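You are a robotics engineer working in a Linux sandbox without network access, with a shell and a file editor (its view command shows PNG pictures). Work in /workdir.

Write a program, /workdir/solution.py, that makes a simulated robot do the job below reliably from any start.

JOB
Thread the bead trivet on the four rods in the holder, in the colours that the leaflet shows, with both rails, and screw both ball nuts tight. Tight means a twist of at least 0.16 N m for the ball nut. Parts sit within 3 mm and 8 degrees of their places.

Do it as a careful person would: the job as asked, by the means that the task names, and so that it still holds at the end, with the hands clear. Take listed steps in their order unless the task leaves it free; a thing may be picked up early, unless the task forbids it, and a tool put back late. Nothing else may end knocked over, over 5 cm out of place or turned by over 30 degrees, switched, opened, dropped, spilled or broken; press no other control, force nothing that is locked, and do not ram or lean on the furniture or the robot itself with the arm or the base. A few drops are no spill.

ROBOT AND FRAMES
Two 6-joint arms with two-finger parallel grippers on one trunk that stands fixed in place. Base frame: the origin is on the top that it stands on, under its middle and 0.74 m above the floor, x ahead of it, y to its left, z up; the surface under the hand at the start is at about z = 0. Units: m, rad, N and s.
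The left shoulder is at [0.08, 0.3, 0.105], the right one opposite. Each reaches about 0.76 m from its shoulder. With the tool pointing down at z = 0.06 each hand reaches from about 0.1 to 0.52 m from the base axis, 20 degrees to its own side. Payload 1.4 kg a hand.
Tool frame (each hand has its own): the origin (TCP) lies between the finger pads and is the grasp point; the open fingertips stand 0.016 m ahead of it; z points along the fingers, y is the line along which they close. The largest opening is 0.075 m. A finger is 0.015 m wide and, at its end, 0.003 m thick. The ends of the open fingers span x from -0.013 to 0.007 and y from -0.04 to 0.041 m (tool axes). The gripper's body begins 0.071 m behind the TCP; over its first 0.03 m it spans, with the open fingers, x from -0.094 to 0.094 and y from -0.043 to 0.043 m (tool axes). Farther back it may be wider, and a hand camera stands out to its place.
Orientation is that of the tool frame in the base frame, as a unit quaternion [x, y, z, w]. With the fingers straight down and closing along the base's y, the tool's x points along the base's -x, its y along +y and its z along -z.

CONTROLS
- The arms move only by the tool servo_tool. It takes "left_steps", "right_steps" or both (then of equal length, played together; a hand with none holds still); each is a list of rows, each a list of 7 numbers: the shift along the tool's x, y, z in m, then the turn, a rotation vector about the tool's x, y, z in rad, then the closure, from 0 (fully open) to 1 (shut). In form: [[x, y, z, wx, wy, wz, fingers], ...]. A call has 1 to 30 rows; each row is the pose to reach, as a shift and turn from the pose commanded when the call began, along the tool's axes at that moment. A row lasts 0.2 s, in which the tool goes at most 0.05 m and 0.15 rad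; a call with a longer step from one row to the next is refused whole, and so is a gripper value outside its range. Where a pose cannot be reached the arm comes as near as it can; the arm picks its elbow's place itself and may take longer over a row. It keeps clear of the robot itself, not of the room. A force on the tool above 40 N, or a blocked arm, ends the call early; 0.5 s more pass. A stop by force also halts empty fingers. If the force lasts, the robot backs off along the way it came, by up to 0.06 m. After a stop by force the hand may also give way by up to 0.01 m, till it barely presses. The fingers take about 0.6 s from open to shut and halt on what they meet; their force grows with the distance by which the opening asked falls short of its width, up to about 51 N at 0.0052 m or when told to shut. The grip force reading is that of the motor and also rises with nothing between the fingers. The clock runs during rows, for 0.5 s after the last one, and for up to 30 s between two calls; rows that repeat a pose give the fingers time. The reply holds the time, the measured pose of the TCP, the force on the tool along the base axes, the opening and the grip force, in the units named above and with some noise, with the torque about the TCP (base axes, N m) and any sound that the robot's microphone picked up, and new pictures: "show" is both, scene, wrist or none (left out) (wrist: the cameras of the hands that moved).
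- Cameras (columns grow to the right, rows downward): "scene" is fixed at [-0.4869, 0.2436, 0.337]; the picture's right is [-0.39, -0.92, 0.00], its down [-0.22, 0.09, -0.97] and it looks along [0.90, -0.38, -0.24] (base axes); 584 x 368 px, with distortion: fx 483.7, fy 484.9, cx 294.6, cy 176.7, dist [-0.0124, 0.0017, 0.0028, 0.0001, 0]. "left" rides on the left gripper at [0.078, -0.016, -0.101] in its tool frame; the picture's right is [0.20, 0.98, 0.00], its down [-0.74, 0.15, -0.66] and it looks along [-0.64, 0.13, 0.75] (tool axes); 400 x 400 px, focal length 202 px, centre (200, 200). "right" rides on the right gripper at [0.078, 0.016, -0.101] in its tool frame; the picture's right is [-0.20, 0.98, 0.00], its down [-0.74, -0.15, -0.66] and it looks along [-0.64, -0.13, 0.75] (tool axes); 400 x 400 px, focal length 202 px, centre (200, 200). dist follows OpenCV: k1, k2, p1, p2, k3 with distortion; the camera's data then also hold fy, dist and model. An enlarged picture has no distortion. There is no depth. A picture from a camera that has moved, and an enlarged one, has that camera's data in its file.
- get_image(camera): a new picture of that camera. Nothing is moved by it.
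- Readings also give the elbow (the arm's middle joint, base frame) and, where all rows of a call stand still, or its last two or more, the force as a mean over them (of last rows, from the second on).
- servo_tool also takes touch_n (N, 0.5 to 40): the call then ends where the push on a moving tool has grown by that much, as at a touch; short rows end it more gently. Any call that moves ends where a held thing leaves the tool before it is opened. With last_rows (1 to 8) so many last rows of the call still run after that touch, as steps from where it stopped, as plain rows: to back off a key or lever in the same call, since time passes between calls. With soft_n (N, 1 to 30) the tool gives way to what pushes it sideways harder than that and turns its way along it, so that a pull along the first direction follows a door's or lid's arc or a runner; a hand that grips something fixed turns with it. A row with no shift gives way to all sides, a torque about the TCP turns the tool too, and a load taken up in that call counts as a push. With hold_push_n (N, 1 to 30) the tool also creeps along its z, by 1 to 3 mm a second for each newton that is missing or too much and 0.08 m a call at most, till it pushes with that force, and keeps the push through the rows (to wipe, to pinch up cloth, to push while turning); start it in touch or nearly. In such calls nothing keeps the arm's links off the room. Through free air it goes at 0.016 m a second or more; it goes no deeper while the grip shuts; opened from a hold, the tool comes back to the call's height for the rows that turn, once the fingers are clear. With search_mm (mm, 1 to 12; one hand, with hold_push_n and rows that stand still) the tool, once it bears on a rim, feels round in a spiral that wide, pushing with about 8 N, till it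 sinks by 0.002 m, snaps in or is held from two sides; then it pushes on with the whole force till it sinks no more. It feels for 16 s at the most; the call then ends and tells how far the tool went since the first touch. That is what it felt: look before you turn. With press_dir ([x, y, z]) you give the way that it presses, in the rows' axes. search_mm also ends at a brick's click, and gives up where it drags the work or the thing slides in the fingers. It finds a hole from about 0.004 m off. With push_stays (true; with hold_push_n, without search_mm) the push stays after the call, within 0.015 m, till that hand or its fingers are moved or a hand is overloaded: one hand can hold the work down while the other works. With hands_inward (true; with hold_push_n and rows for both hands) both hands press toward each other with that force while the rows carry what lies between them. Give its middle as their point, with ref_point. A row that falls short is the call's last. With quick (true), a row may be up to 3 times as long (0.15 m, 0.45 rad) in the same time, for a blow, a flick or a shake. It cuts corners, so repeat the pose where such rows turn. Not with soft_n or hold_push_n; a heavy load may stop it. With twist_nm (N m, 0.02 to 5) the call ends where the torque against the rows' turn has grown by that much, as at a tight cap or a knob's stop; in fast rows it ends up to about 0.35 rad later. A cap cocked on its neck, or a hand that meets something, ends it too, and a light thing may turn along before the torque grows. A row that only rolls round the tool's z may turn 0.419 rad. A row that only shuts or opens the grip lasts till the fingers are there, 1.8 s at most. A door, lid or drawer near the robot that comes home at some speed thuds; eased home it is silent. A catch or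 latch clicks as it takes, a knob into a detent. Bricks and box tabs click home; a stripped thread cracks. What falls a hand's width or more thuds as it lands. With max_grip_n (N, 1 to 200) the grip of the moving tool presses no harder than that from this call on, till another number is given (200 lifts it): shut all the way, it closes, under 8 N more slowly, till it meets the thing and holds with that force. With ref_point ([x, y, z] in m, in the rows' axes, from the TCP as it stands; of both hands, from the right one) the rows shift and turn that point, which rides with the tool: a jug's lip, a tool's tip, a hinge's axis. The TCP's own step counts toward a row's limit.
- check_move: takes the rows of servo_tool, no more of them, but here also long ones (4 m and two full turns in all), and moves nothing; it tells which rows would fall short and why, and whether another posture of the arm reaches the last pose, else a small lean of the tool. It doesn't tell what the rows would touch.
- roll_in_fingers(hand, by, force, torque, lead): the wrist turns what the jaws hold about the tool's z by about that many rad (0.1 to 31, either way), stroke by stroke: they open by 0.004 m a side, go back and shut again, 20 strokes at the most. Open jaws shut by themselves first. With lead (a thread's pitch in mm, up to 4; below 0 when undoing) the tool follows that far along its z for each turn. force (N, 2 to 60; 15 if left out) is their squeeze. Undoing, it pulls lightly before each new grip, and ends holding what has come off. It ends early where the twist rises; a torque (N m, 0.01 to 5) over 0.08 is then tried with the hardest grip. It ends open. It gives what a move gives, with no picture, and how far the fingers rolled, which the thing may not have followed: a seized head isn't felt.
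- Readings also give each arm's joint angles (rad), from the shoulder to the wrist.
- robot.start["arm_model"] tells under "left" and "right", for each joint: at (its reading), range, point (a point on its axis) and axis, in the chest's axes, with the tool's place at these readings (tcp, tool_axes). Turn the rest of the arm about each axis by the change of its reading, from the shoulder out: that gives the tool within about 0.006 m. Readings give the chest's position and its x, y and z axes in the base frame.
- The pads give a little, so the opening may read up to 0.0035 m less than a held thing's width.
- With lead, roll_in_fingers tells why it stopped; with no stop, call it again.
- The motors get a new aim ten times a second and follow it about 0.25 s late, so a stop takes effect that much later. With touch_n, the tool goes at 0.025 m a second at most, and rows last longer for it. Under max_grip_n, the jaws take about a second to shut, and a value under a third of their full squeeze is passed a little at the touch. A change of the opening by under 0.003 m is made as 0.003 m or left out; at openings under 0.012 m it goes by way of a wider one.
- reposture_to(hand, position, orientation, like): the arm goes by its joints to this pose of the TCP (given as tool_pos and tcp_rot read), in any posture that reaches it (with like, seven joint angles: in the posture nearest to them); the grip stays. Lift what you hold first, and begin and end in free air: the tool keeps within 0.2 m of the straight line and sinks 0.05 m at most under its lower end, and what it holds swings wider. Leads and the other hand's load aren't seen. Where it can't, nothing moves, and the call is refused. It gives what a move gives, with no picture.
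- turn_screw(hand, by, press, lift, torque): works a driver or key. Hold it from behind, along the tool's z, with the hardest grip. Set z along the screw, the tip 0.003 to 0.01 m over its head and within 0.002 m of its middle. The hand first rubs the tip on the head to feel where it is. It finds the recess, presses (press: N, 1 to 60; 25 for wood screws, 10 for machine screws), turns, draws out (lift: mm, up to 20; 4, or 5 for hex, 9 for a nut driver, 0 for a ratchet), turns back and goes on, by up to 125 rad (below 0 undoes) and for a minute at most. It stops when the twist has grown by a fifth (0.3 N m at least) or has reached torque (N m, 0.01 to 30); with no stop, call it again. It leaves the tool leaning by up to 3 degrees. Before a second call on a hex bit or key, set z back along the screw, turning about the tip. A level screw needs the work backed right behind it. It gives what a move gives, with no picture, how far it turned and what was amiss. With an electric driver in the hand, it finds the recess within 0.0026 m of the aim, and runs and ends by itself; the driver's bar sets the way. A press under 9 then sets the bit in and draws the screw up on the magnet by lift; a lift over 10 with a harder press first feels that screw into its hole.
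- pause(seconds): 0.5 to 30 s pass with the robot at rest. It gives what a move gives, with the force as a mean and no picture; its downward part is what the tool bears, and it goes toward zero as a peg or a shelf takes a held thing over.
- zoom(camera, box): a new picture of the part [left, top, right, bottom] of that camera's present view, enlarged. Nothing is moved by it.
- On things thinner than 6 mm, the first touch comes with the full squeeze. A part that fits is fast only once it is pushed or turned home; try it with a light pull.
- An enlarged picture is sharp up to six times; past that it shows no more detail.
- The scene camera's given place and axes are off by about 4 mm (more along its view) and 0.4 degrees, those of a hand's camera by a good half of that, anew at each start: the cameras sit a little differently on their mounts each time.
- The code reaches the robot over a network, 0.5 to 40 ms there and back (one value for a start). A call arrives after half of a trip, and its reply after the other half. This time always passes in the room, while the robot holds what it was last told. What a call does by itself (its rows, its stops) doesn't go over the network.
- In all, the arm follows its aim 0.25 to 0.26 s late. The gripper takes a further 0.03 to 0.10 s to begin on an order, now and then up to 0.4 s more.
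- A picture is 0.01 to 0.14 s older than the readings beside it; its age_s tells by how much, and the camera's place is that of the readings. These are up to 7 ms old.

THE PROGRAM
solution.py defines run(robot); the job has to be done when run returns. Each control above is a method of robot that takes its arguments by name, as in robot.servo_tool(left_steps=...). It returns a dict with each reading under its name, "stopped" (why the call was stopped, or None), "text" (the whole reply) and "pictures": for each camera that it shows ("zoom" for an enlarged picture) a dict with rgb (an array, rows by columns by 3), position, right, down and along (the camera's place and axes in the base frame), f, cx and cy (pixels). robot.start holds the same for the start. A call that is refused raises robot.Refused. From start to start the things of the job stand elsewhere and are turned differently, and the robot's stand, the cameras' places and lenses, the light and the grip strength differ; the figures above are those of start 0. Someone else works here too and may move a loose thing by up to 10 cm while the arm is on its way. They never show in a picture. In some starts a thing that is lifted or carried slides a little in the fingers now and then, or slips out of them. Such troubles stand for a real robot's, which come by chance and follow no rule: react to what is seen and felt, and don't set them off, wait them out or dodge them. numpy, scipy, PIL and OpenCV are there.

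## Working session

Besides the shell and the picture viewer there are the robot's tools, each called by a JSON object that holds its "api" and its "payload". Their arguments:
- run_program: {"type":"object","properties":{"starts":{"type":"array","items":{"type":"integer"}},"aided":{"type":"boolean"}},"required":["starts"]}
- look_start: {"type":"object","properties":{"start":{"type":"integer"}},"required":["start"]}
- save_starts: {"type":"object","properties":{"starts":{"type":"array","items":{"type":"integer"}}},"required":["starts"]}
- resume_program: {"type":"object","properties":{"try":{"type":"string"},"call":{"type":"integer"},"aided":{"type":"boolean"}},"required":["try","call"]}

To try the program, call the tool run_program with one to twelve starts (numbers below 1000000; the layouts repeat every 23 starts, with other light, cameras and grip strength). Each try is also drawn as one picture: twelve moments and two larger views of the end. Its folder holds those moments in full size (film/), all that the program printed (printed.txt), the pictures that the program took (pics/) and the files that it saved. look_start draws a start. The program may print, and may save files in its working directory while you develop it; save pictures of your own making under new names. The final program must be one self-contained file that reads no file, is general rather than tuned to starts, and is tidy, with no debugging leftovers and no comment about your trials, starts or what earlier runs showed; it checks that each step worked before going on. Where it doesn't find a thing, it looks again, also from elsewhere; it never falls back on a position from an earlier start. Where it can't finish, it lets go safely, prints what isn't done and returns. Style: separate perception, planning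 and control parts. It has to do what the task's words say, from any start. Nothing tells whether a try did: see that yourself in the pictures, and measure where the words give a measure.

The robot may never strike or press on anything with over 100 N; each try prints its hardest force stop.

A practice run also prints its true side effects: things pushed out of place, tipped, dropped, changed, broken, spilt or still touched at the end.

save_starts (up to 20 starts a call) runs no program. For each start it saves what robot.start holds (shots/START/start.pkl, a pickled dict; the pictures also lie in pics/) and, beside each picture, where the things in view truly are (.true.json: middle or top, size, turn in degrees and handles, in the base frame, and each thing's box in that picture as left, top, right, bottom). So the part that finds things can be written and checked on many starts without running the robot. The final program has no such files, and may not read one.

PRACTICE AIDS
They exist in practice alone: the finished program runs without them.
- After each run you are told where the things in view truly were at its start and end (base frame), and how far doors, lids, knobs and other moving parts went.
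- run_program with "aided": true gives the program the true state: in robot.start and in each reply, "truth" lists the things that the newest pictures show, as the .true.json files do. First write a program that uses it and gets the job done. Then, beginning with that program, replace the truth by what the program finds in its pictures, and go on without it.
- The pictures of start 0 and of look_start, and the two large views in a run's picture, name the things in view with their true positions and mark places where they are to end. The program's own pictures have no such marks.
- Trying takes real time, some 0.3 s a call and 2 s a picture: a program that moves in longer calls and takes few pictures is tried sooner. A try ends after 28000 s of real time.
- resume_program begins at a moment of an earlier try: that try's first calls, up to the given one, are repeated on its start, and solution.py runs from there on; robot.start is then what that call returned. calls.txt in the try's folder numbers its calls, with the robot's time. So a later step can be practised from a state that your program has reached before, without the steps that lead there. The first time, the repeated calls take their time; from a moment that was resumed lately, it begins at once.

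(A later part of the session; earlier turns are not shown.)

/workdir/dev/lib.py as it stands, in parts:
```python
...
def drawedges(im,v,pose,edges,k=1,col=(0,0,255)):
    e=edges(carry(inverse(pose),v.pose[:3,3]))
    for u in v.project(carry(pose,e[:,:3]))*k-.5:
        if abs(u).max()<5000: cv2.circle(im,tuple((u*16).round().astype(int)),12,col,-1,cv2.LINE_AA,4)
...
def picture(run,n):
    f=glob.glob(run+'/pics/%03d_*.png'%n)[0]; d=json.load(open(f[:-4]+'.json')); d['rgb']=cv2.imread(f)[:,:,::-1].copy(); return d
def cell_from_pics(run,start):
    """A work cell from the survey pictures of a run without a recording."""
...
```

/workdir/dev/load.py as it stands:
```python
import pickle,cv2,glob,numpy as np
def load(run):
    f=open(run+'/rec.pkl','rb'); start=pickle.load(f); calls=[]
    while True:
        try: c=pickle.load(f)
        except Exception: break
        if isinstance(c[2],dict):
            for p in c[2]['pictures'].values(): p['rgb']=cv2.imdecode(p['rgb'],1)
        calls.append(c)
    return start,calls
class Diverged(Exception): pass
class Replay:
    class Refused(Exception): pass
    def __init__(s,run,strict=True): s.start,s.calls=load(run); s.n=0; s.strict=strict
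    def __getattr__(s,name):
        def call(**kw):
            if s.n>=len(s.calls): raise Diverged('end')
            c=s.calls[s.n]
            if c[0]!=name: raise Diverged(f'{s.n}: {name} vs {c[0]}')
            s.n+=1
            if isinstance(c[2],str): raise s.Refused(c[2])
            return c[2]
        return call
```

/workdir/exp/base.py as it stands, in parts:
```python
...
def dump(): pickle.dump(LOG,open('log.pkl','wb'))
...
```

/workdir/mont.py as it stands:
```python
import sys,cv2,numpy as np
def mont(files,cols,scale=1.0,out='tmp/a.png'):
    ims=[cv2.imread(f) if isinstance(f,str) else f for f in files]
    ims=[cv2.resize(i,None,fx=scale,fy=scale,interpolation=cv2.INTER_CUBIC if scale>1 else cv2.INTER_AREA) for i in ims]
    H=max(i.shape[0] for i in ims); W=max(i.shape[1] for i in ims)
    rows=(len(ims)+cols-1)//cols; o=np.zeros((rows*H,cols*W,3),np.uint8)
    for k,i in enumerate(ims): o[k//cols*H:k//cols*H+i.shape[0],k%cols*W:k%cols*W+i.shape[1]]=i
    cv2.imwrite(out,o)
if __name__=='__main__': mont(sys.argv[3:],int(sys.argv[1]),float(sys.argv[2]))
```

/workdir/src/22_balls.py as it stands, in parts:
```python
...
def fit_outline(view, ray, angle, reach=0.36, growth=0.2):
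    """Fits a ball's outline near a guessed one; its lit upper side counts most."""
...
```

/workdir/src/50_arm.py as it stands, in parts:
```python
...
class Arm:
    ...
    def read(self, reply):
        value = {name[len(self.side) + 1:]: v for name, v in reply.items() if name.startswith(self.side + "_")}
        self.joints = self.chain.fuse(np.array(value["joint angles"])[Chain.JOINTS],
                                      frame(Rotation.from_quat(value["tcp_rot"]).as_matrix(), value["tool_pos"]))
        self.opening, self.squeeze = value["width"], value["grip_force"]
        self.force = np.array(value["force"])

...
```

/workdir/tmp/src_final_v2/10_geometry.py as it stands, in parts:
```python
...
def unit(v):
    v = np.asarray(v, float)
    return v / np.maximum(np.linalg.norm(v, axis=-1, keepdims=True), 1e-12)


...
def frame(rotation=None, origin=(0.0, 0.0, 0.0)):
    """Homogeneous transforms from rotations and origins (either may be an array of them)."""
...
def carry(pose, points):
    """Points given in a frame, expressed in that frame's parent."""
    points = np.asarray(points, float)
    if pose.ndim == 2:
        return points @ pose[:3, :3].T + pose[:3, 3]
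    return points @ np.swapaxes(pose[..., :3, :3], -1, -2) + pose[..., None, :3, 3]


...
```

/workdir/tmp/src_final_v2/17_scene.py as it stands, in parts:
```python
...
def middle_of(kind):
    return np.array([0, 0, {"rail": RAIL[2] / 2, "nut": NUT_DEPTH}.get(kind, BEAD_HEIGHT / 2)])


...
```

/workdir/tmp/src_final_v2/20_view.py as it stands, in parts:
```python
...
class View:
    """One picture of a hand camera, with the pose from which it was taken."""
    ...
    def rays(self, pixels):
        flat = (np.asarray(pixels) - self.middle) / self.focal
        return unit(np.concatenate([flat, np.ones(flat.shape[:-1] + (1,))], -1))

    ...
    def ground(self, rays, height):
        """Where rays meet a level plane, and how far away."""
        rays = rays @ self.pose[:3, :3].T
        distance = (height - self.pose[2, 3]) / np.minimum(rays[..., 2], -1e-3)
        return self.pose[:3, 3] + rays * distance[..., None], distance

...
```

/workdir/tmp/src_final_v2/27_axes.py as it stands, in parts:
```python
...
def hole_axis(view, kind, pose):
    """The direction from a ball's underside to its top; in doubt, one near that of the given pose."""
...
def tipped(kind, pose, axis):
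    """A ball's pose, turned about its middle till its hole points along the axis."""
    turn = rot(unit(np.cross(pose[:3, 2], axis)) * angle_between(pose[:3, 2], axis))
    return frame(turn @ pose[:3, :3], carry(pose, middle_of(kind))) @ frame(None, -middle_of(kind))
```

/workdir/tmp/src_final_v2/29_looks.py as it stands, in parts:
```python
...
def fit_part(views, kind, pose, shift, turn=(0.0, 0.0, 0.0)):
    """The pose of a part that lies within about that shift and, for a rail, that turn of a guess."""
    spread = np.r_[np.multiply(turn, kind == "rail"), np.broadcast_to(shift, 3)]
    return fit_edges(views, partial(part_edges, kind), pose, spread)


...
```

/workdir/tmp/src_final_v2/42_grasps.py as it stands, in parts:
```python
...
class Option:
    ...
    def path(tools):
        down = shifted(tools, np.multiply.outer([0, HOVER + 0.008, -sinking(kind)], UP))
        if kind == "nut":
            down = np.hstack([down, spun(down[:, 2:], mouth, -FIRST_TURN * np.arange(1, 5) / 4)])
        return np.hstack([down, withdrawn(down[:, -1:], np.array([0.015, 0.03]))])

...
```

View /workdir/tmp/a.png

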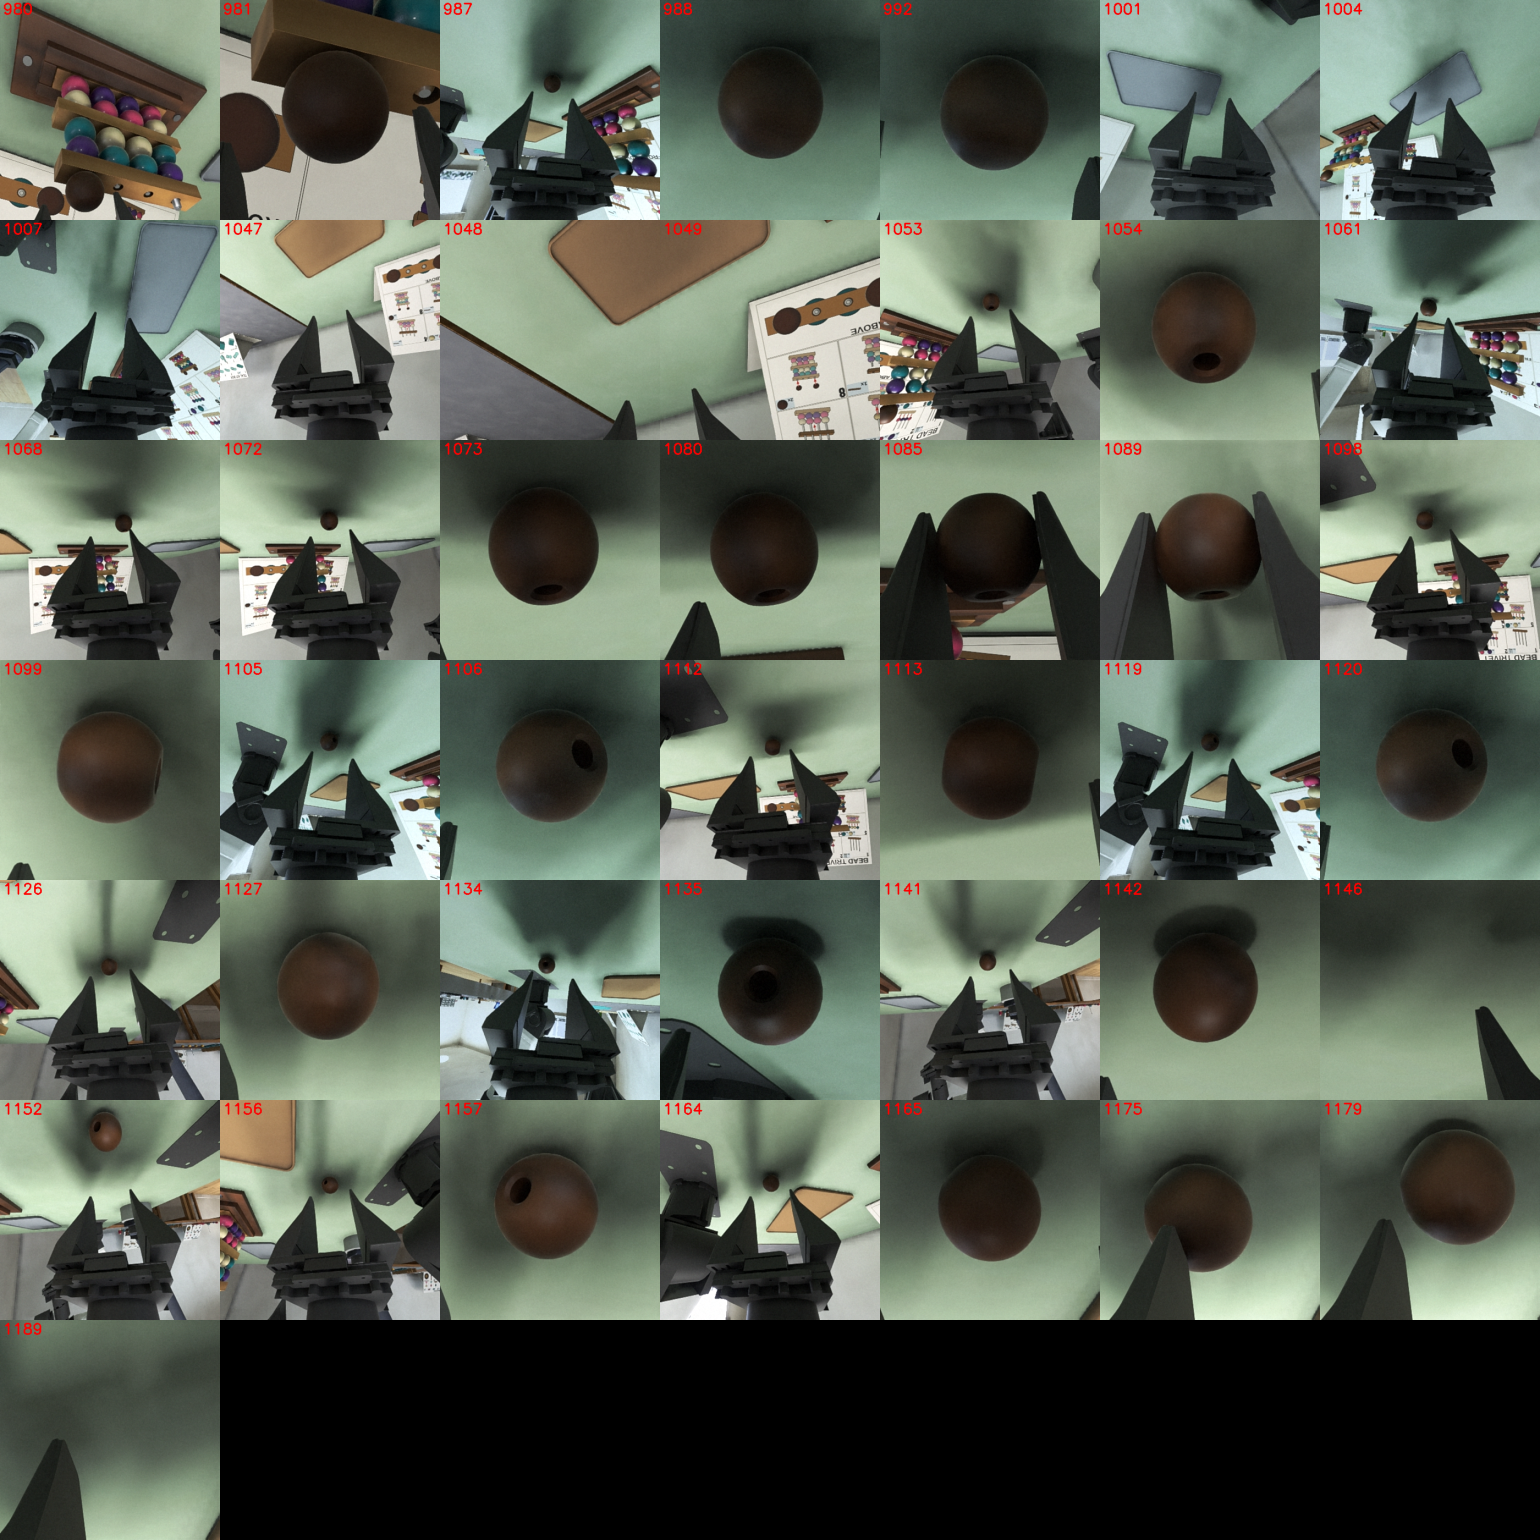

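```bash
cd /workdir && cat src/27_axes.py src/42_grasps.py
```

```text
# ---------------------------------------------------------------- which way a ball's hole points

def spread_directions(count):
    height, turn = 1 - (2 * np.arange(count) + 1) / count, np.arange(count) * np.pi * (3 - np.sqrt(5))
    return np.c_[np.sqrt(1 - height ** 2)[:, None] * np.c_[np.cos(turn), np.sin(turn)], height]


DIRECTIONS = spread_directions(5000)


def outline_votes(view, kind, middle):
    """For each direction of the hole, how well the ball's drawn-out shape and flat ends fit its outline."""
    radius, stretch = width_of(kind) / 2, stretch_of(kind)
    heights = np.linspace(-middle_of(kind)[2], height_of(kind) - middle_of(kind)[2], 80)
    widths = np.sqrt(np.maximum(radius ** 2 - (heights / stretch) ** 2, 0.0))
    slopes = np.linspace(-1, 1, 201)
    bulges = (np.outer(np.sqrt(1 - slopes ** 2), widths) + np.outer(slopes, heights)).max(1) - radius
    local = carry(inverse(view.pose), middle)
    ray, distance = unit(local), np.linalg.norm(local)
    steps = np.arange(-75, 76) * 0.00004
    directions, across = cone(ray, np.arcsin((radius + steps) / distance), BEARINGS)
    pixels = view.pixels(directions)
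    colours = ndimage.gaussian_filter(view.sample(view.lab, pixels), (0.3, 3.0, 0), order=(0, 1, 0), mode="nearest")
    seen = view.shows(pixels[:, len(steps) // 2])
    found = crest(np.linalg.norm(colours, axis=2), len(steps) // 2, 68)[0][seen] * 0.00004
    normals = (across - ray * radius / distance)[seen] @ view.pose[:3, :3].T
    errors = found - np.interp(DIRECTIONS @ normals.T, slopes, bulges)
    design, weights = np.c_[ring(BEARINGS), np.ones(BEARINGS)][seen], np.ones_like(errors)
    for scale in (0.0006, 0.0003, 0.00015, 0.00015):
        normal = np.einsum("nb,bi,bj->nij", weights, design, design) + 0.01 * np.eye(3)
        left = errors - np.linalg.solve(normal, ((weights * errors) @ design)[..., None])[..., 0] @ design.T
        weights = 1 / (1 + (left / scale) ** 2)
    return weights.sum(1) / BEARINGS


def mouth_votes(view, kind, middle):
    """For each direction of the hole, how much darker than its rim the picture is where its mouth would be."""
    sight = unit(view.pose[:3, 3] - middle)
    facing = DIRECTIONS @ sight
    ends = -DIRECTIONS if kind == "nut" else DIRECTIONS * np.sign(facing)[:, None]
    shade = np.log(cv2.GaussianBlur(view.rgb.max(2), (0, 0), 1.0) + 0.03)
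    first = unit(np.cross(ends, sight + 1e-4))
    spokes = ring(16) @ np.stack([first, np.cross(ends, first)], -2)
    inside, rim = (view.sample(shade, view.project(middle + depth * ends[:, None] + radius * spokes))
                   for radius, depth in ((0.0027, 0.0102), (0.0045, 0.0105)))
    contrast = np.sort(np.tanh((rim - inside) / 0.25), 1)[:, :12].mean(1)
    return (contrast - 0.3) * np.clip((ends @ sight - 0.15) / 0.2, 0, 1)


def hole_axis(view, kind, pose):
    """The direction from a ball's underside to its top; in doubt, one near that of the given pose."""
    middle = carry(pose, middle_of(kind))
    votes = outline_votes(view, kind, middle) + mouth_votes(view, kind, middle)
    votes += 0.12 * np.clip((DIRECTIONS @ pose[:3, 2] - 0.5) / 0.3, 0, 1)
    near = DIRECTIONS @ DIRECTIONS[votes.argmax()] > 0.98
    return unit(np.exp((votes[near] - votes.max()) / 0.03) @ DIRECTIONS[near])


def tipped(kind, pose, axis):
    """A ball's pose, turned about its middle till its hole points along the axis."""
    turn = rot(unit(np.cross(pose[:3, 2], axis)) * angle_between(pose[:3, 2], axis))
    return frame(turn @ pose[:3, :3], carry(pose, middle_of(kind))) @ frame(None, -middle_of(kind))


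# ---------------------------------------------------------------- grips, and where they work

STANDOFF, HOVER = 0.045, 0.016
YAWS = np.radians(np.arange(0, 360, 10))
FIRST_TURN, TURNING_OPENING = np.radians(60), 0.04
RAIL_PINCH = np.array([-0.002, 0.0, 0.0135])


@dataclass(eq=False)
class Grip:
    """A way of holding a part: its pose in the tool's frame when it is taken and when it is put."""
    approach: np.ndarray
    hold: np.ndarray
    cost: float = 0.0
    direct: bool = False
    room: float = 0.022

    def opening(self, kind):
        return width_of(kind) + self.room


def pinched(kind, tilt, lean=0, skew=0, offset=0.0, depth=0.009):
    """The pose of a part in the frame of a tool that holds it at these angles, in degrees."""
    axes = hand_axes(*np.radians([skew, tilt, lean]))
    pinch = RAIL_PINCH if kind == "rail" else [-0.002, 0, depth]
    return inverse(frame(axes, middle_of(kind) + [offset, 0, 0.001 * (kind == "rail")] - axes @ pinch))


@lru_cache
def grips(kind):
    """Square grips, fit for threading, and awkward ones that get a part out of a corner."""
    def cost(tilt, lean=0, skew=0, offset=0.0):
        return (abs(tilt - 20) / 20) ** 2 + abs(lean) / 6 + abs(skew) / 12 + abs(offset) / 0.03

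    found = [Grip(pinched(kind, tilt), pinched(kind, tilt), cost(tilt), True)
             for tilt in (-30, -15, 0, 10, 15, 20, 25, 30, 35, 40)]
    if kind == "rail":
        skews = (-50, -35, -22, 0, 22, 35, 50)
        ways = itertools.product((-20, -10, 0, 20, 35, 40), (-14, 0, 14), skews, (-0.04, 0.0, 0.04))
        return found + [Grip(pinched(kind, *way), pinched(kind, way[0], offset=way[3]), cost(*way),
                             room=max(Grip.room, abs(way[2]) / 1000)) for way in ways if any(way[1:])]
    for way in itertools.product((-25, -10, 5, 20, 35, 45), (-16, -9, 0, 9, 16)):
        found.append(Grip(*[pinched(kind, *way, depth=0.011)] * 2, cost(*way) + 1, room=0.01))
    return found


@lru_cache
def resting_grips(kind, offset=0.0):
    """Square grips by which a part is put down, however it lies in the fingers."""
    return [Grip(*[pinched(kind, tilt, offset=offset)] * 2, room=0.03) for tilt in range(-35, 46, 5)]


def resting_costs(kind, hold):
    """The grips by which a part that is held so may be put down, each with the cost of its slant then."""
    choices = resting_grips(kind, round(carry(inverse(hold), RAIL_PINCH)[0], 2) if kind == "rail" else 0.0)
    cosines = np.array([grip.hold[:3, 2] for grip in choices]) @ hold[:3, 2]
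    slants = np.arccos(np.clip(np.abs(cosines) if kind in COLOURS else cosines, -1.0, 1.0))
    return dict(zip(choices, 50 * slants if kind == "rail" else 10 * slants + 4 * (slants > SLANT)))


def release_opening(kind):
    return width_of(kind) + 0.007


def sinking(kind):
    """How far below the highest tip of its rods a part's underside is taken before it is let go."""
    return {"rail": 0.018, "nut": 0.004}.get(kind, 0.015)


def turned(kind, poses):
    """The poses in which a part is as good as in the given ones."""
    turns = frame(about(2, np.array([0, np.pi]) if kind == "rail" else YAWS))
    return (np.reshape(poses, (-1, 1, 4, 4)) @ turns).reshape(-1, 4, 4)


def stances(part):
    """The level poses by which a loose part's grips are reckoned."""
    return turned(part.kind, part.pose if part.kind == "rail" else frame(None, part.middle - middle_of(part.kind)))


def withdrawn(tool, distance):
    return tool @ frame(None, np.multiply.outer(distance, -UP))


def spun(pose, pivot, angles):
    """A pose turned about the z axis of another."""
    return pivot @ frame(about(2, angles)) @ inverse(pivot) @ pose


def mouth_of(rods):
    """Where, in the holder's frame, a part's underside first meets its rods."""
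    return ROD_TIPS[rods].mean(0) * [1, 1, 0] + ROD_TIPS[rods].max(0) * UP


@dataclass(eq=False)
class Option:
    """A grip on a part in some pose, the pose of the tool for it, and how much it is disliked."""
    grip: Grip
    part: np.ndarray
    tool: np.ndarray
    cost: float


def rate(space, poses, choices, holds, path, room, least, enough):
    """Options for every grip at every pose whose path is in reach and clear."""
    if not len(poses) or not choices:
        return []
    tools = (poses[None] @ inverse(np.array(holds))[:, None]).reshape(-1, 4, 4)
    q = space.calibration.joints(path(tools[:, None]))
    slack = space.calibration.chain.slack(q).min(1)
    usable = np.nonzero(slack > 0.05)[0]
    if not len(usable):
        return []
    gaps = room(q[usable]).reshape(len(usable), -1).min(1)
    strain = 0.6 * (q[usable, 0, 4] - np.pi / 2) ** 2 + 0.3 * q[usable, 0, 5] ** 2 + 0.05 / slack[usable]
    stretch = 3 * np.clip((0.95 - q[usable, 0, 2]) / 0.38, 0, 1) ** 2
    costs = strain + stretch + 4 * np.clip((enough - gaps) / (enough - least), 0, 1) ** 2
    return [Option(choices[k // len(poses)], poses[k % len(poses)], tools[k], cost + choices[k // len(poses)].cost)
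            for k, cost, gap in zip(usable, costs, gaps) if gap > least]


def table_options(space, kind, poses, choices, held=False):
    """Ways to take a part from the table in these poses, or to set a held one down there."""
    options = []
    for opening in {grip.opening(kind) for grip in choices}:
        alike = [grip for grip in choices if grip.opening(kind) == opening]
        options += rate(space, poses, alike, [grip.hold if held else grip.approach for grip in alike],
                        lambda tools: withdrawn(tools, np.array([0, 0.5, 1]) * STANDOFF),
                        partial(space.clearance, opening=opening, fingertips=0.02), 0.005, 0.016)
    return options


def rod_options(space, holder, kind, rods, choices):
    """Ways to bring a part over its rods and down onto them; a view along the row is disliked."""
    mouth = holder @ frame(None, mouth_of(rods))

    def path(tools):
        down = shifted(tools, np.multiply.outer([0, HOVER + 0.008, -sinking(kind)], UP))
        if kind == "nut":
            down = np.hstack([down, spun(down[:, 2:], mouth, -FIRST_TURN * np.arange(1, 5) / 4)])
        return np.hstack([down, withdrawn(down[:, -1:], np.array([0.015, 0.03]))])

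    options = rate(space, turned(kind, mouth), choices, [grip.hold for grip in choices],
                   path, partial(space.clearance, opening=release_opening(kind)), 0.002 * (kind != "nut"), 0.007)
    for option in options:
        option.cost += 0.8 * (option.tool[:3, 1] @ holder[:3, 1]) ** 4
    return options
```

```bash
cd /workdir && cat src/44_plans.py; sed -n 1,45p src/29_looks.py
```

```text
# ---------------------------------------------------------------- which arm takes which part where

@dataclass
class Move:
    """One carry of a part: onto its rods if it is direct, else to a better place on the table."""
    arm: object
    part: Part
    take: Option
    direct: bool
    cost: float


@dataclass
class Stroke:
    """The clockwise arc through which an arm can turn a nut: the grip, and the first and last heading."""
    arm: object
    hold: np.ndarray
    first: float
    last: float
    cost: float

    @property
    def middle(self):
        return (self.first + self.last) / 2

    def tool(self, nut, yaw):
        return nut @ frame(about(2, yaw)) @ inverse(self.hold)

    def arc(self, nut, start, end, step):
        """Poses of the tool round a nut from one heading to another."""
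        return self.tool(nut, np.linspace(start, end, int(abs(end - start) / step) + 3)[1:])

    def reached(self, nut, tool):
        """The heading at which a tool stands."""
        return self.middle + wrap(heading((inverse(nut) @ tool @ self.hold)[:3, 0]) - self.middle)


def assembly_steps(colours):
    """Every part with its rods, in the order in which they go on."""
    beads, rail = [(colour, [k % 4]) for k, colour in enumerate(colours)], [("rail", [0, 1, 2, 3])]
    return beads[:8] + rail + beads[8:] + rail + [("nut", [0]), ("nut", [3])]


def ways_onto(spaces, scene, kind, rods):
    """For each arm and grip, the best way of bringing such a part onto the rods."""
    direct, ways = [grip for grip in grips(kind) if grip.direct], {}
    for arm, space in spaces.items():
        options = rod_options(space([]), scene.holder, kind, rods, direct)
        ways[arm] = {option.grip: option for option in sorted(options, key=lambda option: -option.cost)}
    return ways


def direct_moves(spaces, parts, onto):
    return [Move(arm, part, take, True, take.cost + onto[arm][take.grip].cost)
            for arm, space in spaces.items() for part in parts if part.upright
            for take in table_options(space([part]), part.kind, stances(part), list(onto[arm]))]


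def free_spots(scene, kind, without=None):
    """Poses on the bare table in which such a part would lie well clear of everything else."""
    cells = scene.bare[(np.round(scene.bare / CELL) % 3 == 0).all(1)]
    yaws = np.radians(np.arange(0, 180, 20)) if kind == "rail" else np.zeros(1)
    poses = level_frame(cells[:, :1], cells[:, 1:], yaws).reshape(-1, 4, 4)
    half = np.array([RAIL[0] / 2 if kind == "rail" else 0.0, 0, 0])
    spine = carry(poses, np.linspace(-half, half, 7))[..., :2]
    others = [moved(p.pose, part_spheres(p.kind))[:, :2] for p in scene.loose if p is not without]
    on_bare = cKDTree(scene.bare).query(spine)[0].max(1) < CELL
    return poses[on_bare & (cKDTree(np.vstack(others + [[[9.0, 9.0]]])).query(spine)[0].min(1) > 0.055)]


def handy_spots(spaces, scene, kind, onto, without=None):
    """Free spots from which such a part can be brought onto its rods, each with the cost of that."""
    spots, handy = free_spots(scene, kind, without), {}
    poses = turned(kind, spots)
    for arm, space in spaces.items():
        choices = sorted(onto[arm], key=lambda grip: onto[arm][grip].cost)[:3]
        for option in table_options(space([without]), kind, poses, choices):
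            key, way = spot_key(kind, option.part), np.linalg.norm(option.part[:3, 3] - scene.holder[:3, 3])
            cost = option.cost + onto[arm][option.grip].cost + way
            if key not in handy or cost < handy[key][0]:
                handy[key] = cost, option.part
    return dict(sorted(handy.items(), key=lambda item: item[1][0])[:150 if kind == "rail" else 40])


def spot_key(kind, pose):
    along = pose[:2, 0] * (kind == "rail")
    return tuple(np.round(np.r_[pose[:2, 3], np.abs(along), np.prod(along)], 3))


def put_options(space, kind, handy, choices):
    """Ways to set a held part down on handy spots, with the cost of going on from there."""
    options = table_options(space, kind, turned(kind, [pose for _, pose in handy.values()]), choices, held=True)
    for option in options:
        option.cost += handy[spot_key(kind, option.part)][0]
    return options


def relay_moves(spaces, scene, parts, onto):
    """Moves to places on the table from which a part, set upright, can then be brought onto its rods."""
    moves = []
    for part in parts:
        kind, handy = part.kind, handy_spots(spaces, scene, part.kind, onto, part)
        for arm, space in spaces.items():
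            rests = {}
            for take in table_options(space([part]), kind, stances(part), grips(kind)):
                costs = resting_costs(kind, take.grip.hold if kind == "rail" else inverse(take.tool) @ part.pose)
                rests[take] = min(costs, key=costs.get)
                take.cost += min(costs.values())
            puts = put_options(space([part]), kind, handy, list(dict.fromkeys(rests.values())))
            onward = {put.grip: put.cost for put in sorted(puts, key=lambda put: -put.cost)}
            moves += [Move(arm, part, take, False, take.cost + onward[grip])
                      for take, grip in rests.items() if grip in onward]
    return moves


def ways_down(space, scene, load, handy):
    """Ways to set a held part down as upright as may be: on handy spots, else on any free one."""
    costs = resting_costs(load.kind, load.pose)
    choices = sorted(costs, key=costs.get)[:6]
    options = (put_options(space, load.kind, handy, choices)
               or table_options(space, load.kind, turned(load.kind, free_spots(scene, load.kind)), choices, True))
    for option in options:
        option.cost += costs[option.grip]
    return options


def nut_strokes(spaces, nut):
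    """For each arm and some tilts of its hand, the widest arc through which it can turn a seated nut."""
    yaws, strokes = np.radians(np.arange(360, -360, -5)), []
    for (arm, space), tilt in itertools.product(spaces.items(), (15, 20, 25, 30, 35, 40)):
        hold, room = pinched("nut", tilt), space([])
        tools = shifted(nut, 0.005 * UP) @ frame(about(2, yaws)) @ inverse(hold)
        q = room.calibration.joints(np.stack([tools, withdrawn(tools, 0.008)], 1))
        usable = room.calibration.chain.slack(q).min(1) > 0.07
        usable[usable] = room.clearance(q[usable, 0], TURNING_OPENING) > 0.001
        runs, count = ndimage.label(usable)
        if count:
            arc = yaws[runs == 1 + np.bincount(runs)[1:].argmax()]
            spare = max(len(arc) - 27, 0) // 2
            first, last = arc[spare], arc[-1 - spare]
            if first - last > 0.6:
                strokes.append(Stroke(arm, hold, first, last, 8 / (first - last) + abs(tilt - 20) / 30))
    return strokes


# ---------------------------------------------------------------- parts and holder from close by

CELL = 0.01


def outline(kind, pose, view):
    """Points round a part as the view shows it."""
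    if kind == "rail":
        return carry(pose, box_corners(RAIL + 0.001, -0.0005))
    return carry(pose, ball_edges(kind, carry(inverse(pose), view.pose[:3, 3]), 24)[:, :3])


def fit_part(views, kind, pose, shift, turn=(0.0, 0.0, 0.0)):
    """The pose of a part that lies within about that shift and, for a rail, that turn of a guess."""
    spread = np.r_[np.multiply(turn, kind == "rail"), np.broadcast_to(shift, 3)]
    return fit_edges(views, partial(part_edges, kind), pose, spread)


def measure_part(view, kind, guesses, shift, turn=0.02):
    """A part's pose near the first guess, else sought more widely round each; None if it does not show."""
    fit = fit_part([view], kind, guesses[0], shift, np.multiply(turn, [1.0, 1.5, 1.0]))
    for guess in guesses:
        if fit.support < 0.7:
            wider = fit_part([view], kind, guess, 2 * shift, np.multiply(turn, [3.0, 6.0, 3.0]))
            fit = wider if wider.support > fit.support + 0.1 else fit
    note("  part sup %.2f n %d" % (fit.support, fit.count), "moved", gap_between(guesses[0], fit.pose) * 1e3)
    return fit.pose if fit.support > 0.45 else None


def refind_rail(view, pose):
    """The rail that the view shows best, first sought where it was; None if it shows none."""
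    guesses = [pose] + [found for _, found in RAIL_PATTERN.search(view, 2, 0.4)]
    fits = [fit_part([view], "rail", guess, 0.005, (0.01, 0.01, 0.06)) for guess in guesses]
    near = [fit for fit in fits if fit.support > 0.6 and np.linalg.norm(gap_between(fit.pose, pose)[:3]) < 0.035]
    best = max(near or fits, key=lambda fit: fit.support)
    fits = [best] + [fit_part([view], "rail", best.pose @ frame(None, [shift, 0, 0]), 0.003, (0.01, 0.01, 0.02))
                     for shift in (-PITCH, PITCH)]
    best = max(fits, key=lambda fit: fit.support)
    note("  rail fits", [(round(f.support, 2), f.count) for f in fits])
    return max(turned("rail", best.pose), key=lambda p: p[:3, 0] @ pose[:3, 0]) if best.support > 0.6 else None


def lies_loose(ball, scene):
```

```bash
cd /workdir && cat exp/drops.py; cat exp/full.py; sed -n 1,200p src/28_edges.py; cat dev/rec.py
```

```text
# dev: drops are injected in mid-carry to practise the recovery; ends after a few steps
_run, _line_up, _call, _steps = run, line_up, Arm.call, assembly_steps
_DONE, _ARMED, _RNG = set(), [None], [None]
_DROPS, _LAST = (0, 1, 2, 3, 4, 5), 6
class _Stop(Exception): pass
def _injecting(self, control, **kw):
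    key = self.side + '_steps'
    if _ARMED[0] is self and control == 'servo_tool' and len(kw[key]) >= 5:
        _ARMED[0] = None
        k = int(_RNG[0].integers(0, len(kw[key]) - 3))
        kw[key] = kw[key][:k] + [row[:6] + [0.5] for row in kw[key][k:k + 3]]
        self.read(_call(self, control, **kw)); self.rest()
        note('!!', Setback('injected drop near %s' % (self.tool[:3, 3] * 1e3)))
        raise Setback('lost')
    return _call(self, control, **kw)
Arm.call = _injecting
def line_up(cell, arm, rods, entry):
    n = len(cell.scene.threaded)
    if n in _DROPS and n not in _DONE:
        _DONE.add(n); cell.park(cell.other(arm)); _ARMED[0] = arm
    _line_up(cell, arm, rods, entry)
_checkpoint = checkpoint
def checkpoint(job):
    _checkpoint(job)
    if len(job.threaded) >= _LAST: raise _Stop
def run(robot):
    _RNG[0] = np.random.default_rng(int(abs(robot.start['left_tool_pos'][0]) * 1e4))
    try: _run(Recorder(robot))
    except _Stop: print('all', _LAST, 'threaded')


_run = run
def run(robot):
    _run(Recorder(robot))


# ---------------------------------------------------------------- exact poses from edges
# An edge point is a row of seven numbers: its place, the edge's direction and how far it is trusted.

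def line(start, end, count, trust=1.0):
    start, end = np.array(start, float), np.array(end, float)
    shares = (np.arange(count)[:, None] + 0.5) / count
    return np.c_[start + shares * (end - start), np.tile(unit(end - start), (count, 1)), np.full(count, trust)]


def loop(points, trust=1.0):
    return np.c_[points, unit(np.roll(points, -1, 0) - np.roll(points, 1, 0)), np.full(len(points), trust)]


def circle(middle, radius, count):
    return loop(middle + radius * np.c_[ring(count), np.zeros(count)])


def rim(size, height, spacing, eye=None, near=False):
    """The level edges of a box at one height: all four, or only those near or far from the eye."""
    edges = [np.zeros((0, 7))]
    for axis, sign in ((0, -1), (0, 1), (1, -1), (1, 1)):
        middle, run = np.array([0.0, 0.0, height]), np.eye(3)[1 - axis] * (size[1 - axis] / 2 - 0.002)
        middle[axis] = sign * size[axis] / 2
        if eye is None or (sign * eye[axis] > size[axis] / 2) == near:
            edges.append(line(middle - run, middle + run, max(5, int(size[1 - axis] / spacing))))
    return np.vstack(edges)


def ball_edges(kind, eye, count=72):
    """The outline of a bead or nut: a ball, a little drawn out along its hole and flat at the ends."""
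    middle, radius = middle_of(kind), width_of(kind) / 2
    stretch = np.array([1.0, 1.0, stretch_of(kind)])
    sight = (eye - middle) / stretch
    share = radius / np.linalg.norm(sight)
    first = unit(np.cross(sight, [1e-3, 0.0, 1.0]))
    spokes = ring(count) @ np.array([first, np.cross(unit(sight), first)])
    points = radius * (share * unit(sight) + np.sqrt(max(1 - share ** 2, 0.0)) * spokes)
    height = np.clip(points[:, 2], -middle[2] / stretch[2], (height_of(kind) - middle[2]) / stretch[2])
    across = unit(points[:, :2]) * np.sqrt(np.maximum(radius ** 2 - height ** 2, 0.0))[:, None]
    return loop(middle + np.c_[across, height] * stretch)


def rail_edges(eye):
    holes = [circle([x, 0, RAIL[2]], RAIL_HOLE, 12) for x in ROD_TIPS[:, 0]]
    return np.vstack([rim(RAIL, RAIL[2], 0.004), rim(RAIL, 0.0, 0.008, eye, near=True)] + holes)


def part_edges(kind, eye):
    return rail_edges(eye) if kind == "rail" else ball_edges(kind, eye)


def holder_edges(stack, eye):
    """The edges of the holder, its rods and the parts on them that show from the eye's place."""
    edges = [rim(PLATE, PLATE[2], 0.006, eye), rim(PLATE, PLATE_FOOT, 0.006, eye, near=True),
             rim(RAIL, SOCKET[2], 0.006)]
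    edges += [circle(SCREW * [sign, 1, 1], SCREW_RADIUS, 12) for sign in (-1, 1)]
    for tip in ROD_TIPS:
        away = unit((tip - eye) * [1, 1, 0])
        for side in np.outer([-1, 1], np.cross(UP, away)) * ROD_RADIUS:
            edges.append(line(tip + side - 0.003 * UP, tip + side - 0.033 * UP, 10))
            edges.append(line(tip + side - 0.033 * UP, tip * [1, 1, 0] + side + 0.03 * UP, 12, 0.7))
        top = circle(tip, TIP_RADIUS, 24)
        edges.append(top[(top[:, :3] - tip) @ away > 0.7 * TIP_RADIUS])
    for part in stack:
        own = eye - part.place
        loose = rim(RAIL, RAIL[2], 0.006) if part.kind == "rail" else ball_edges(part.kind, own, 16)
        edges.append(np.c_[loose[:, :3] + part.place, loose[:, 3:6], np.full(len(loose), 0.15)])
    edges = np.vstack(edges)
    return edges[~hidden(stack, edges[:, :3], eye)]


def hidden(stack, points, eye):
    """Which points of the holder's frame lie behind or inside its rods, its socket or the stack."""
    sight, slack = eye - points, 0.0003
    covered = behind_box(points, sight, box_corners(SOCKET - 2 * slack))
    for tip in ROD_TIPS:
        share = np.clip(((tip - points) * sight)[:, :2].sum(1) / (sight[:, :2] ** 2).sum(1), 0, 1)
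        nearest = points + share[:, None] * sight - tip
        covered |= (np.hypot(*nearest[:, :2].T) < ROD_RADIUS - slack) & (nearest[:, 2] < -slack)
    for part in stack:
        if part.kind == "rail":
            covered |= behind_box(points, sight, box_corners(RAIL - 2 * slack, slack) + part.place)
        else:
            covered |= behind_ball(points, sight, part.middle, width_of(part.kind) / 2 - slack)
    return covered


def behind_ball(points, sight, middle, radius):
    share = np.clip(((middle - points) * sight).sum(1) / (sight ** 2).sum(1), 0, 1)
    return np.linalg.norm(points + share[:, None] * sight - middle, axis=1) < radius


def behind_box(points, sight, box):
    shares = (np.array([box.min(0), box.max(0)])[:, None] - points) / np.where(sight == 0, 1e-9, sight)
    return np.maximum(shares.min(0).max(1), 0) < np.minimum(shares.max(0).min(1), 1)


def edge_profiles(view, pose, edges, reach):
    """For each visible edge point: edge strength across it, its motion in pixels per twist, its trust."""
    placed = inverse(view.pose) @ pose
    points, tangents = edges[:, :3], edges[:, 3:6]
    pixels = view.pixels(carry(placed, points))
    along = unit(view.pixels(carry(placed, points + 1e-4 * tangents)) - pixels)
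    normals = along[:, ::-1] * [1, -1]
    after = view.pixels(carry(np.array([nudged(placed, 1e-5 * axis) for axis in np.eye(6)]), points))
    motion = np.einsum("kni,ni->nk", after - pixels, normals) / 1e-5
    seen = view.shows(pixels) & (carry(placed, points)[:, 2] > 0.02)
    offsets = np.arange(-reach * 3, reach * 3 + 1) / 3
    probes = pixels[seen, None] + offsets[:, None] * normals[seen, None]
    colours = np.array([view.sample(view.lab, probes + k * along[seen, None]) for k in (-2, -1, 0, 1, 2)])
    across = np.linalg.norm(ndimage.gaussian_filter1d(colours.mean(0), 1.8, 1, 1, mode="nearest"), axis=2) * 3
    lengthwise = np.linalg.norm(ndimage.gaussian_filter1d(colours[4] - colours[0], 1.8, 1), axis=2) / 4
    return np.maximum(across - lengthwise, 0) * view.shows(probes), motion[seen], edges[seen, 6]


@dataclass
class Fit:
    """A fitted pose, the share of its visible edges that were found, and the number of those edges."""
    pose: np.ndarray
    support: float
    count: int


def fit_edges(views, edges, pose, spread):
    """Fits a body's pose to its edges in the views; spread is how far off it may be, as twists."""
    def profiles(reach):
        now = nudged(pose, scale @ state)
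        parts = [edge_profiles(v, now, edges(carry(inverse(now), v.pose[:3, 3])), reach) for v in views]
        strength, motion, trust = (np.concatenate(column) for column in zip(*parts))
        return strength, motion @ scale, trust

    scale = spread if np.ndim(spread) == 2 else np.diag(spread)[:, np.nonzero(spread)[0]]
    random, state = np.random.default_rng(0), np.zeros(scale.shape[1])
    for width in (1.2, 0.4):
        strength, motion, trust = profiles(40)
        if len(motion) < 12:
            return Fit(pose, 0.0, 0)
        votes = np.sqrt(np.minimum(strength, 12.0))
        middle, cloud = np.zeros_like(state), width * np.eye(len(state))
        for blur in (9.0, 6.0, 4.0, 3.0, 2.0, 1.0):
            tries = middle + random.standard_normal((1500, len(state))) @ cloud
            tries[0] = middle
            cells = np.clip(np.round(tries @ motion.T * 3).astype(int) + 120, 0, 240)
            score = ndimage.gaussian_filter1d(votes, blur, 1)[np.arange(len(motion)), cells].mean(1)
            best = tries[np.argsort(0.01 * ((state + tries) ** 2).sum(1) - score)[:40]]
            middle, cloud = best[:5].mean(0), np.linalg.cholesky(np.cov(best.T) + 1e-6 * np.eye(len(state))).T
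        state = state + middle
    for reach in (9, 6, 5):
        strength, motion, trust = profiles(4)
        offsets, height = crest(strength, 12, reach)
        offsets, step = offsets / 3, np.zeros_like(state)
        sharp = trust * np.minimum(height / 3.0, 1.0) * (np.abs(offsets) < (reach - 1) / 3)
        for _ in range(4):
            weights = sharp / (1 + ((offsets - motion @ step) / 0.6) ** 2) / 0.6 ** 2
            normal = motion.T @ (motion * weights[:, None]) + np.eye(len(state))
            step = np.linalg.solve(normal, motion.T @ (weights * offsets) - state)
        state = state + step
    found = (height > 1.0) & (np.abs(offsets - motion @ step) < 0.9)
    return Fit(nudged(pose, scale @ state), trust @ found / max(trust.sum(), 1.0), len(motion))


# ---------------------------------------------------------------- dev only
import pickle as _pickle, time as _time, traceback as _tb, os as _os
np.set_printoptions(precision=1, suppress=True, linewidth=170)
_LOG = open('log.txt', 'w'); _REC = [None]
def note(*words):
    words = [np.round(w * 1e3) if isinstance(w, np.ndarray) and w.shape == (3,) and 0 < np.abs(w).max() < 0.8 and words[0] in ('==', 'new') else w for w in words]
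    print(_REC[0].n if _REC[0] else '', *words, file=_LOG, flush=True)
    if words[0] == '!!':
        print(_REC[0].n if _REC[0] else '', *words)
        if not isinstance(words[1], Setback): _tb.print_exc(file=_LOG)
class Recorder:
    def __init__(self, robot, n=0):
        self._r = robot; self.start = robot.start; self.Refused = robot.Refused; self.n = n; _REC[0] = self
        self._f = open('rec.pkl', 'wb'); _pickle.dump(dict(robot.start, first_call=n), self._f); self._f.flush()
    def __getattr__(self, name):
        def call(**kw):
            try:
                r = getattr(self._r, name)(**kw)
            except self.Refused as e:
                self.n += 1; _pickle.dump((name, kw, str(e)), self._f); self._f.flush(); note('refused', name, str(e)[:200]); raise
            self.n += 1; self.last = r
            for l in r['text'].split('\n'):
                if 'out of reach' in l: note('short', l[:300])
            if 'heard' in r['text']: note('heard', r['text'].split('heard')[1][:30].strip())
            s = dict(r); s['pictures'] = {k: dict(p, rgb=cv2.imencode('.png', p['rgb'])[1]) for k, p in r.get('pictures', {}).items()}
            _pickle.dump((name, kw, s), self._f); self._f.flush()
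            return r
        return call
def _plain(x):
    if isinstance(x, Arm): return ('Arm', {k: _plain(v) for k, v in x.__dict__.items() if k not in ('robot', 'chain')})
    if type(x).__name__ in ('Part', 'Load', 'Scene', 'Calibration', 'Chain', 'Job', 'Workcell'): return (type(x).__name__, {k: _plain(v) for k, v in x.__dict__.items()})
    return [_plain(v) for v in x] if isinstance(x, list) else x
def _build(x):
    if isinstance(x, tuple) and len(x) == 2 and isinstance(x[1], dict):
        o = object.__new__(globals()[x[0]]); o.__dict__.update({k: _build(v) for k, v in x[1].items()})
        if x[0] == 'Arm': o.chain = o.calibration.chain
        return o
    return [_build(v) for v in x] if isinstance(x, list) else x
def checkpoint(job):
    _pickle.dump(_plain(job), open('ck_%d.pkl' % _REC[0].n, 'wb')); note('checkpoint')
def restore(robot, path):
    job = _build(_pickle.load(open(path, 'rb'))); robot = Recorder(robot, int(path.split('ck_')[1][:-4]))
    for arm in job.cell.arms: arm.robot = robot
    return robot, job
```

```bash
cd /workdir && cat > tmp/n64.py <<'E'
exec(open('/workdir/dev/lib.py').read())
run='runs/039_start64'
if os.path.exists('tmp/cell64.pkl'): 
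    exec(open('dev/rec.py').read().split('def _plain')[1].join(['def _plain','']).split('def _build')[0])
cell=cell_from_pics(run,64)
pickle.dump({a.side:(a.calibration.values,a.calibration.mount) for a in cell.arms}|{'H':cell.scene.holder,'L':cell.scene.leaflet,'bare':cell.scene.bare},open('tmp/cal64.pkl','wb'))
ims=[]
for n,side,w in ((1054,1,.048),(1073,1,.036),(1099,1,.048),(1106,0,.048),(1113,1,.048),(1120,0,.048),(1127,1,.048),(1135,0,.036),(1142,1,.036),(1157,1,.048),(1165,1,.036),(1179,1,.036)):
    v=View(picture(run,n),cell.arms[side].calibration,w)
    ray=v.rays(np.array([200.,200.])); d=v.ground(ray,.013)[1]
    b=fit_outline(v,ray,np.arcsin(.013/d)); b.kind='nut'
    pose=frame(None,v.pose[:3,3]+v.pose[:3,:3]@b.local-middle_of('nut'))
    f=fit_part([v],'nut',frame(None,b.place-middle_of('nut')),0.005)
    ax=hole_axis(v,'nut',f.pose)
    g=fit_part([v],'nut',tipped('nut',f.pose,ax),0.002)
    print(n,'place',b.place*1e3,'sup %.2f'%f.support,'mid',carry(f.pose,middle_of('nut'))*1e3,'axis',ax,'sup %.2f'%g.support,carry(g.pose,middle_of('nut'))*1e3,'elev %.0f'%np.degrees(np.arcsin(unit(v.pose[:3,3]-b.place)[2])))
    im=cv2.resize((np.clip(v.rgb[:,:,::-1],0,1)**.55*255).astype(np.uint8),None,fx=1.5,fy=1.5); drawedges(im,v,g.pose,partial(part_edges,'nut'),1.5); ims.append(im[100:500,100:500])
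mont(ims,4,1.0)
E
sed -i '/^if os.path.exists/,+1d' tmp/n64.py; python3 tmp/n64.py
```

```text
misfit 0.0016430613300668106
1054 place [162.4364 -68.3739  11.2   ] sup 0.78 mid [159.8193 -71.9635  14.5384] axis [-0.0466 -0.0349 -0.9983] sup 0.85 [159.9345 -71.809   14.3641] elev 43
1073 place [166.8147 -67.9997  11.2   ] sup 0.75 mid [159.6405 -71.1445  14.7629] axis [-0.1218 -0.0398 -0.9918] sup 0.69 [159.8337 -71.0578  14.6864] elev 28
1099 place [ 140.3644 -159.9798   11.2   ] sup 0.42 mid [ 138.2612 -159.5038   12.7966] axis [-0.2842  0.5294  0.7993] sup 0.61 [ 135.4683 -158.4192   16.3582] elev 49
1106 place [ 134.3121 -159.6285   11.2   ] sup 0.43 mid [ 131.7144 -154.5946   16.3974] axis [-0.2936 -0.9357 -0.1955] sup 0.76 [ 131.7361 -154.269    16.9647] elev 42
1113 place [ 141.1778 -159.2224   11.2   ] sup 0.32 mid [ 137.9401 -157.96     12.8828] axis [-0.1418  0.5686  0.8103] sup 0.33 [ 136.9389 -158.225    13.8809] elev 40
1120 place [ 134.8299 -159.1636   11.2   ] sup 0.40 mid [ 132.0947 -154.0752   16.5781] axis [-0.296  -0.9348 -0.1961] sup 0.69 [ 132.2361 -153.9295   17.0111] elev 43
1127 place [ 135.6874 -153.3681   11.2   ] sup 0.62 mid [ 136.5155 -158.407    15.9705] axis [0.3097 0.4024 0.8615] sup 0.83 [ 136.4287 -157.5573   15.0237] elev 46
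1135 place [ 125.2754 -168.7699   11.2   ] sup 0.51 mid [ 132.0848 -154.3963   17.025 ] axis [-0.2356 -0.9191 -0.3158] sup 0.75 [ 132.154  -154.2595   17.5999] elev 22
1142 place [ 134.2089 -151.363    11.2   ] sup 0.54 mid [ 138.4095 -161.4116   16.4724] axis [0.5516 0.0282 0.8336] sup 0.86 [ 136.7917 -158.1593   15.0447] elev 29
1157 place [ 167.2297 -235.3942   11.2   ] sup 0.60 mid [ 168.5005 -237.7409   14.0244] axis [-0.8135  0.5433 -0.2073] sup 0.88 [ 168.3337 -238.1041   14.3369] elev 47
1165 place [ 169.1341 -240.7988   11.2   ] sup 0.43 mid [ 167.5974 -237.1625   14.3246] axis [ 0.5591 -0.0167  0.8289] sup 0.82 [ 167.1643 -237.084    14.4575] elev 42
1179 place [ 170.9033 -253.2733   11.2   ] sup 0.00 mid [ 165.8435 -255.13     10.1964] axis [ 0.1078 -0.9154 -0.3879] sup 0.02 [ 166.359  -254.1686   10.613 ] elev 39
```

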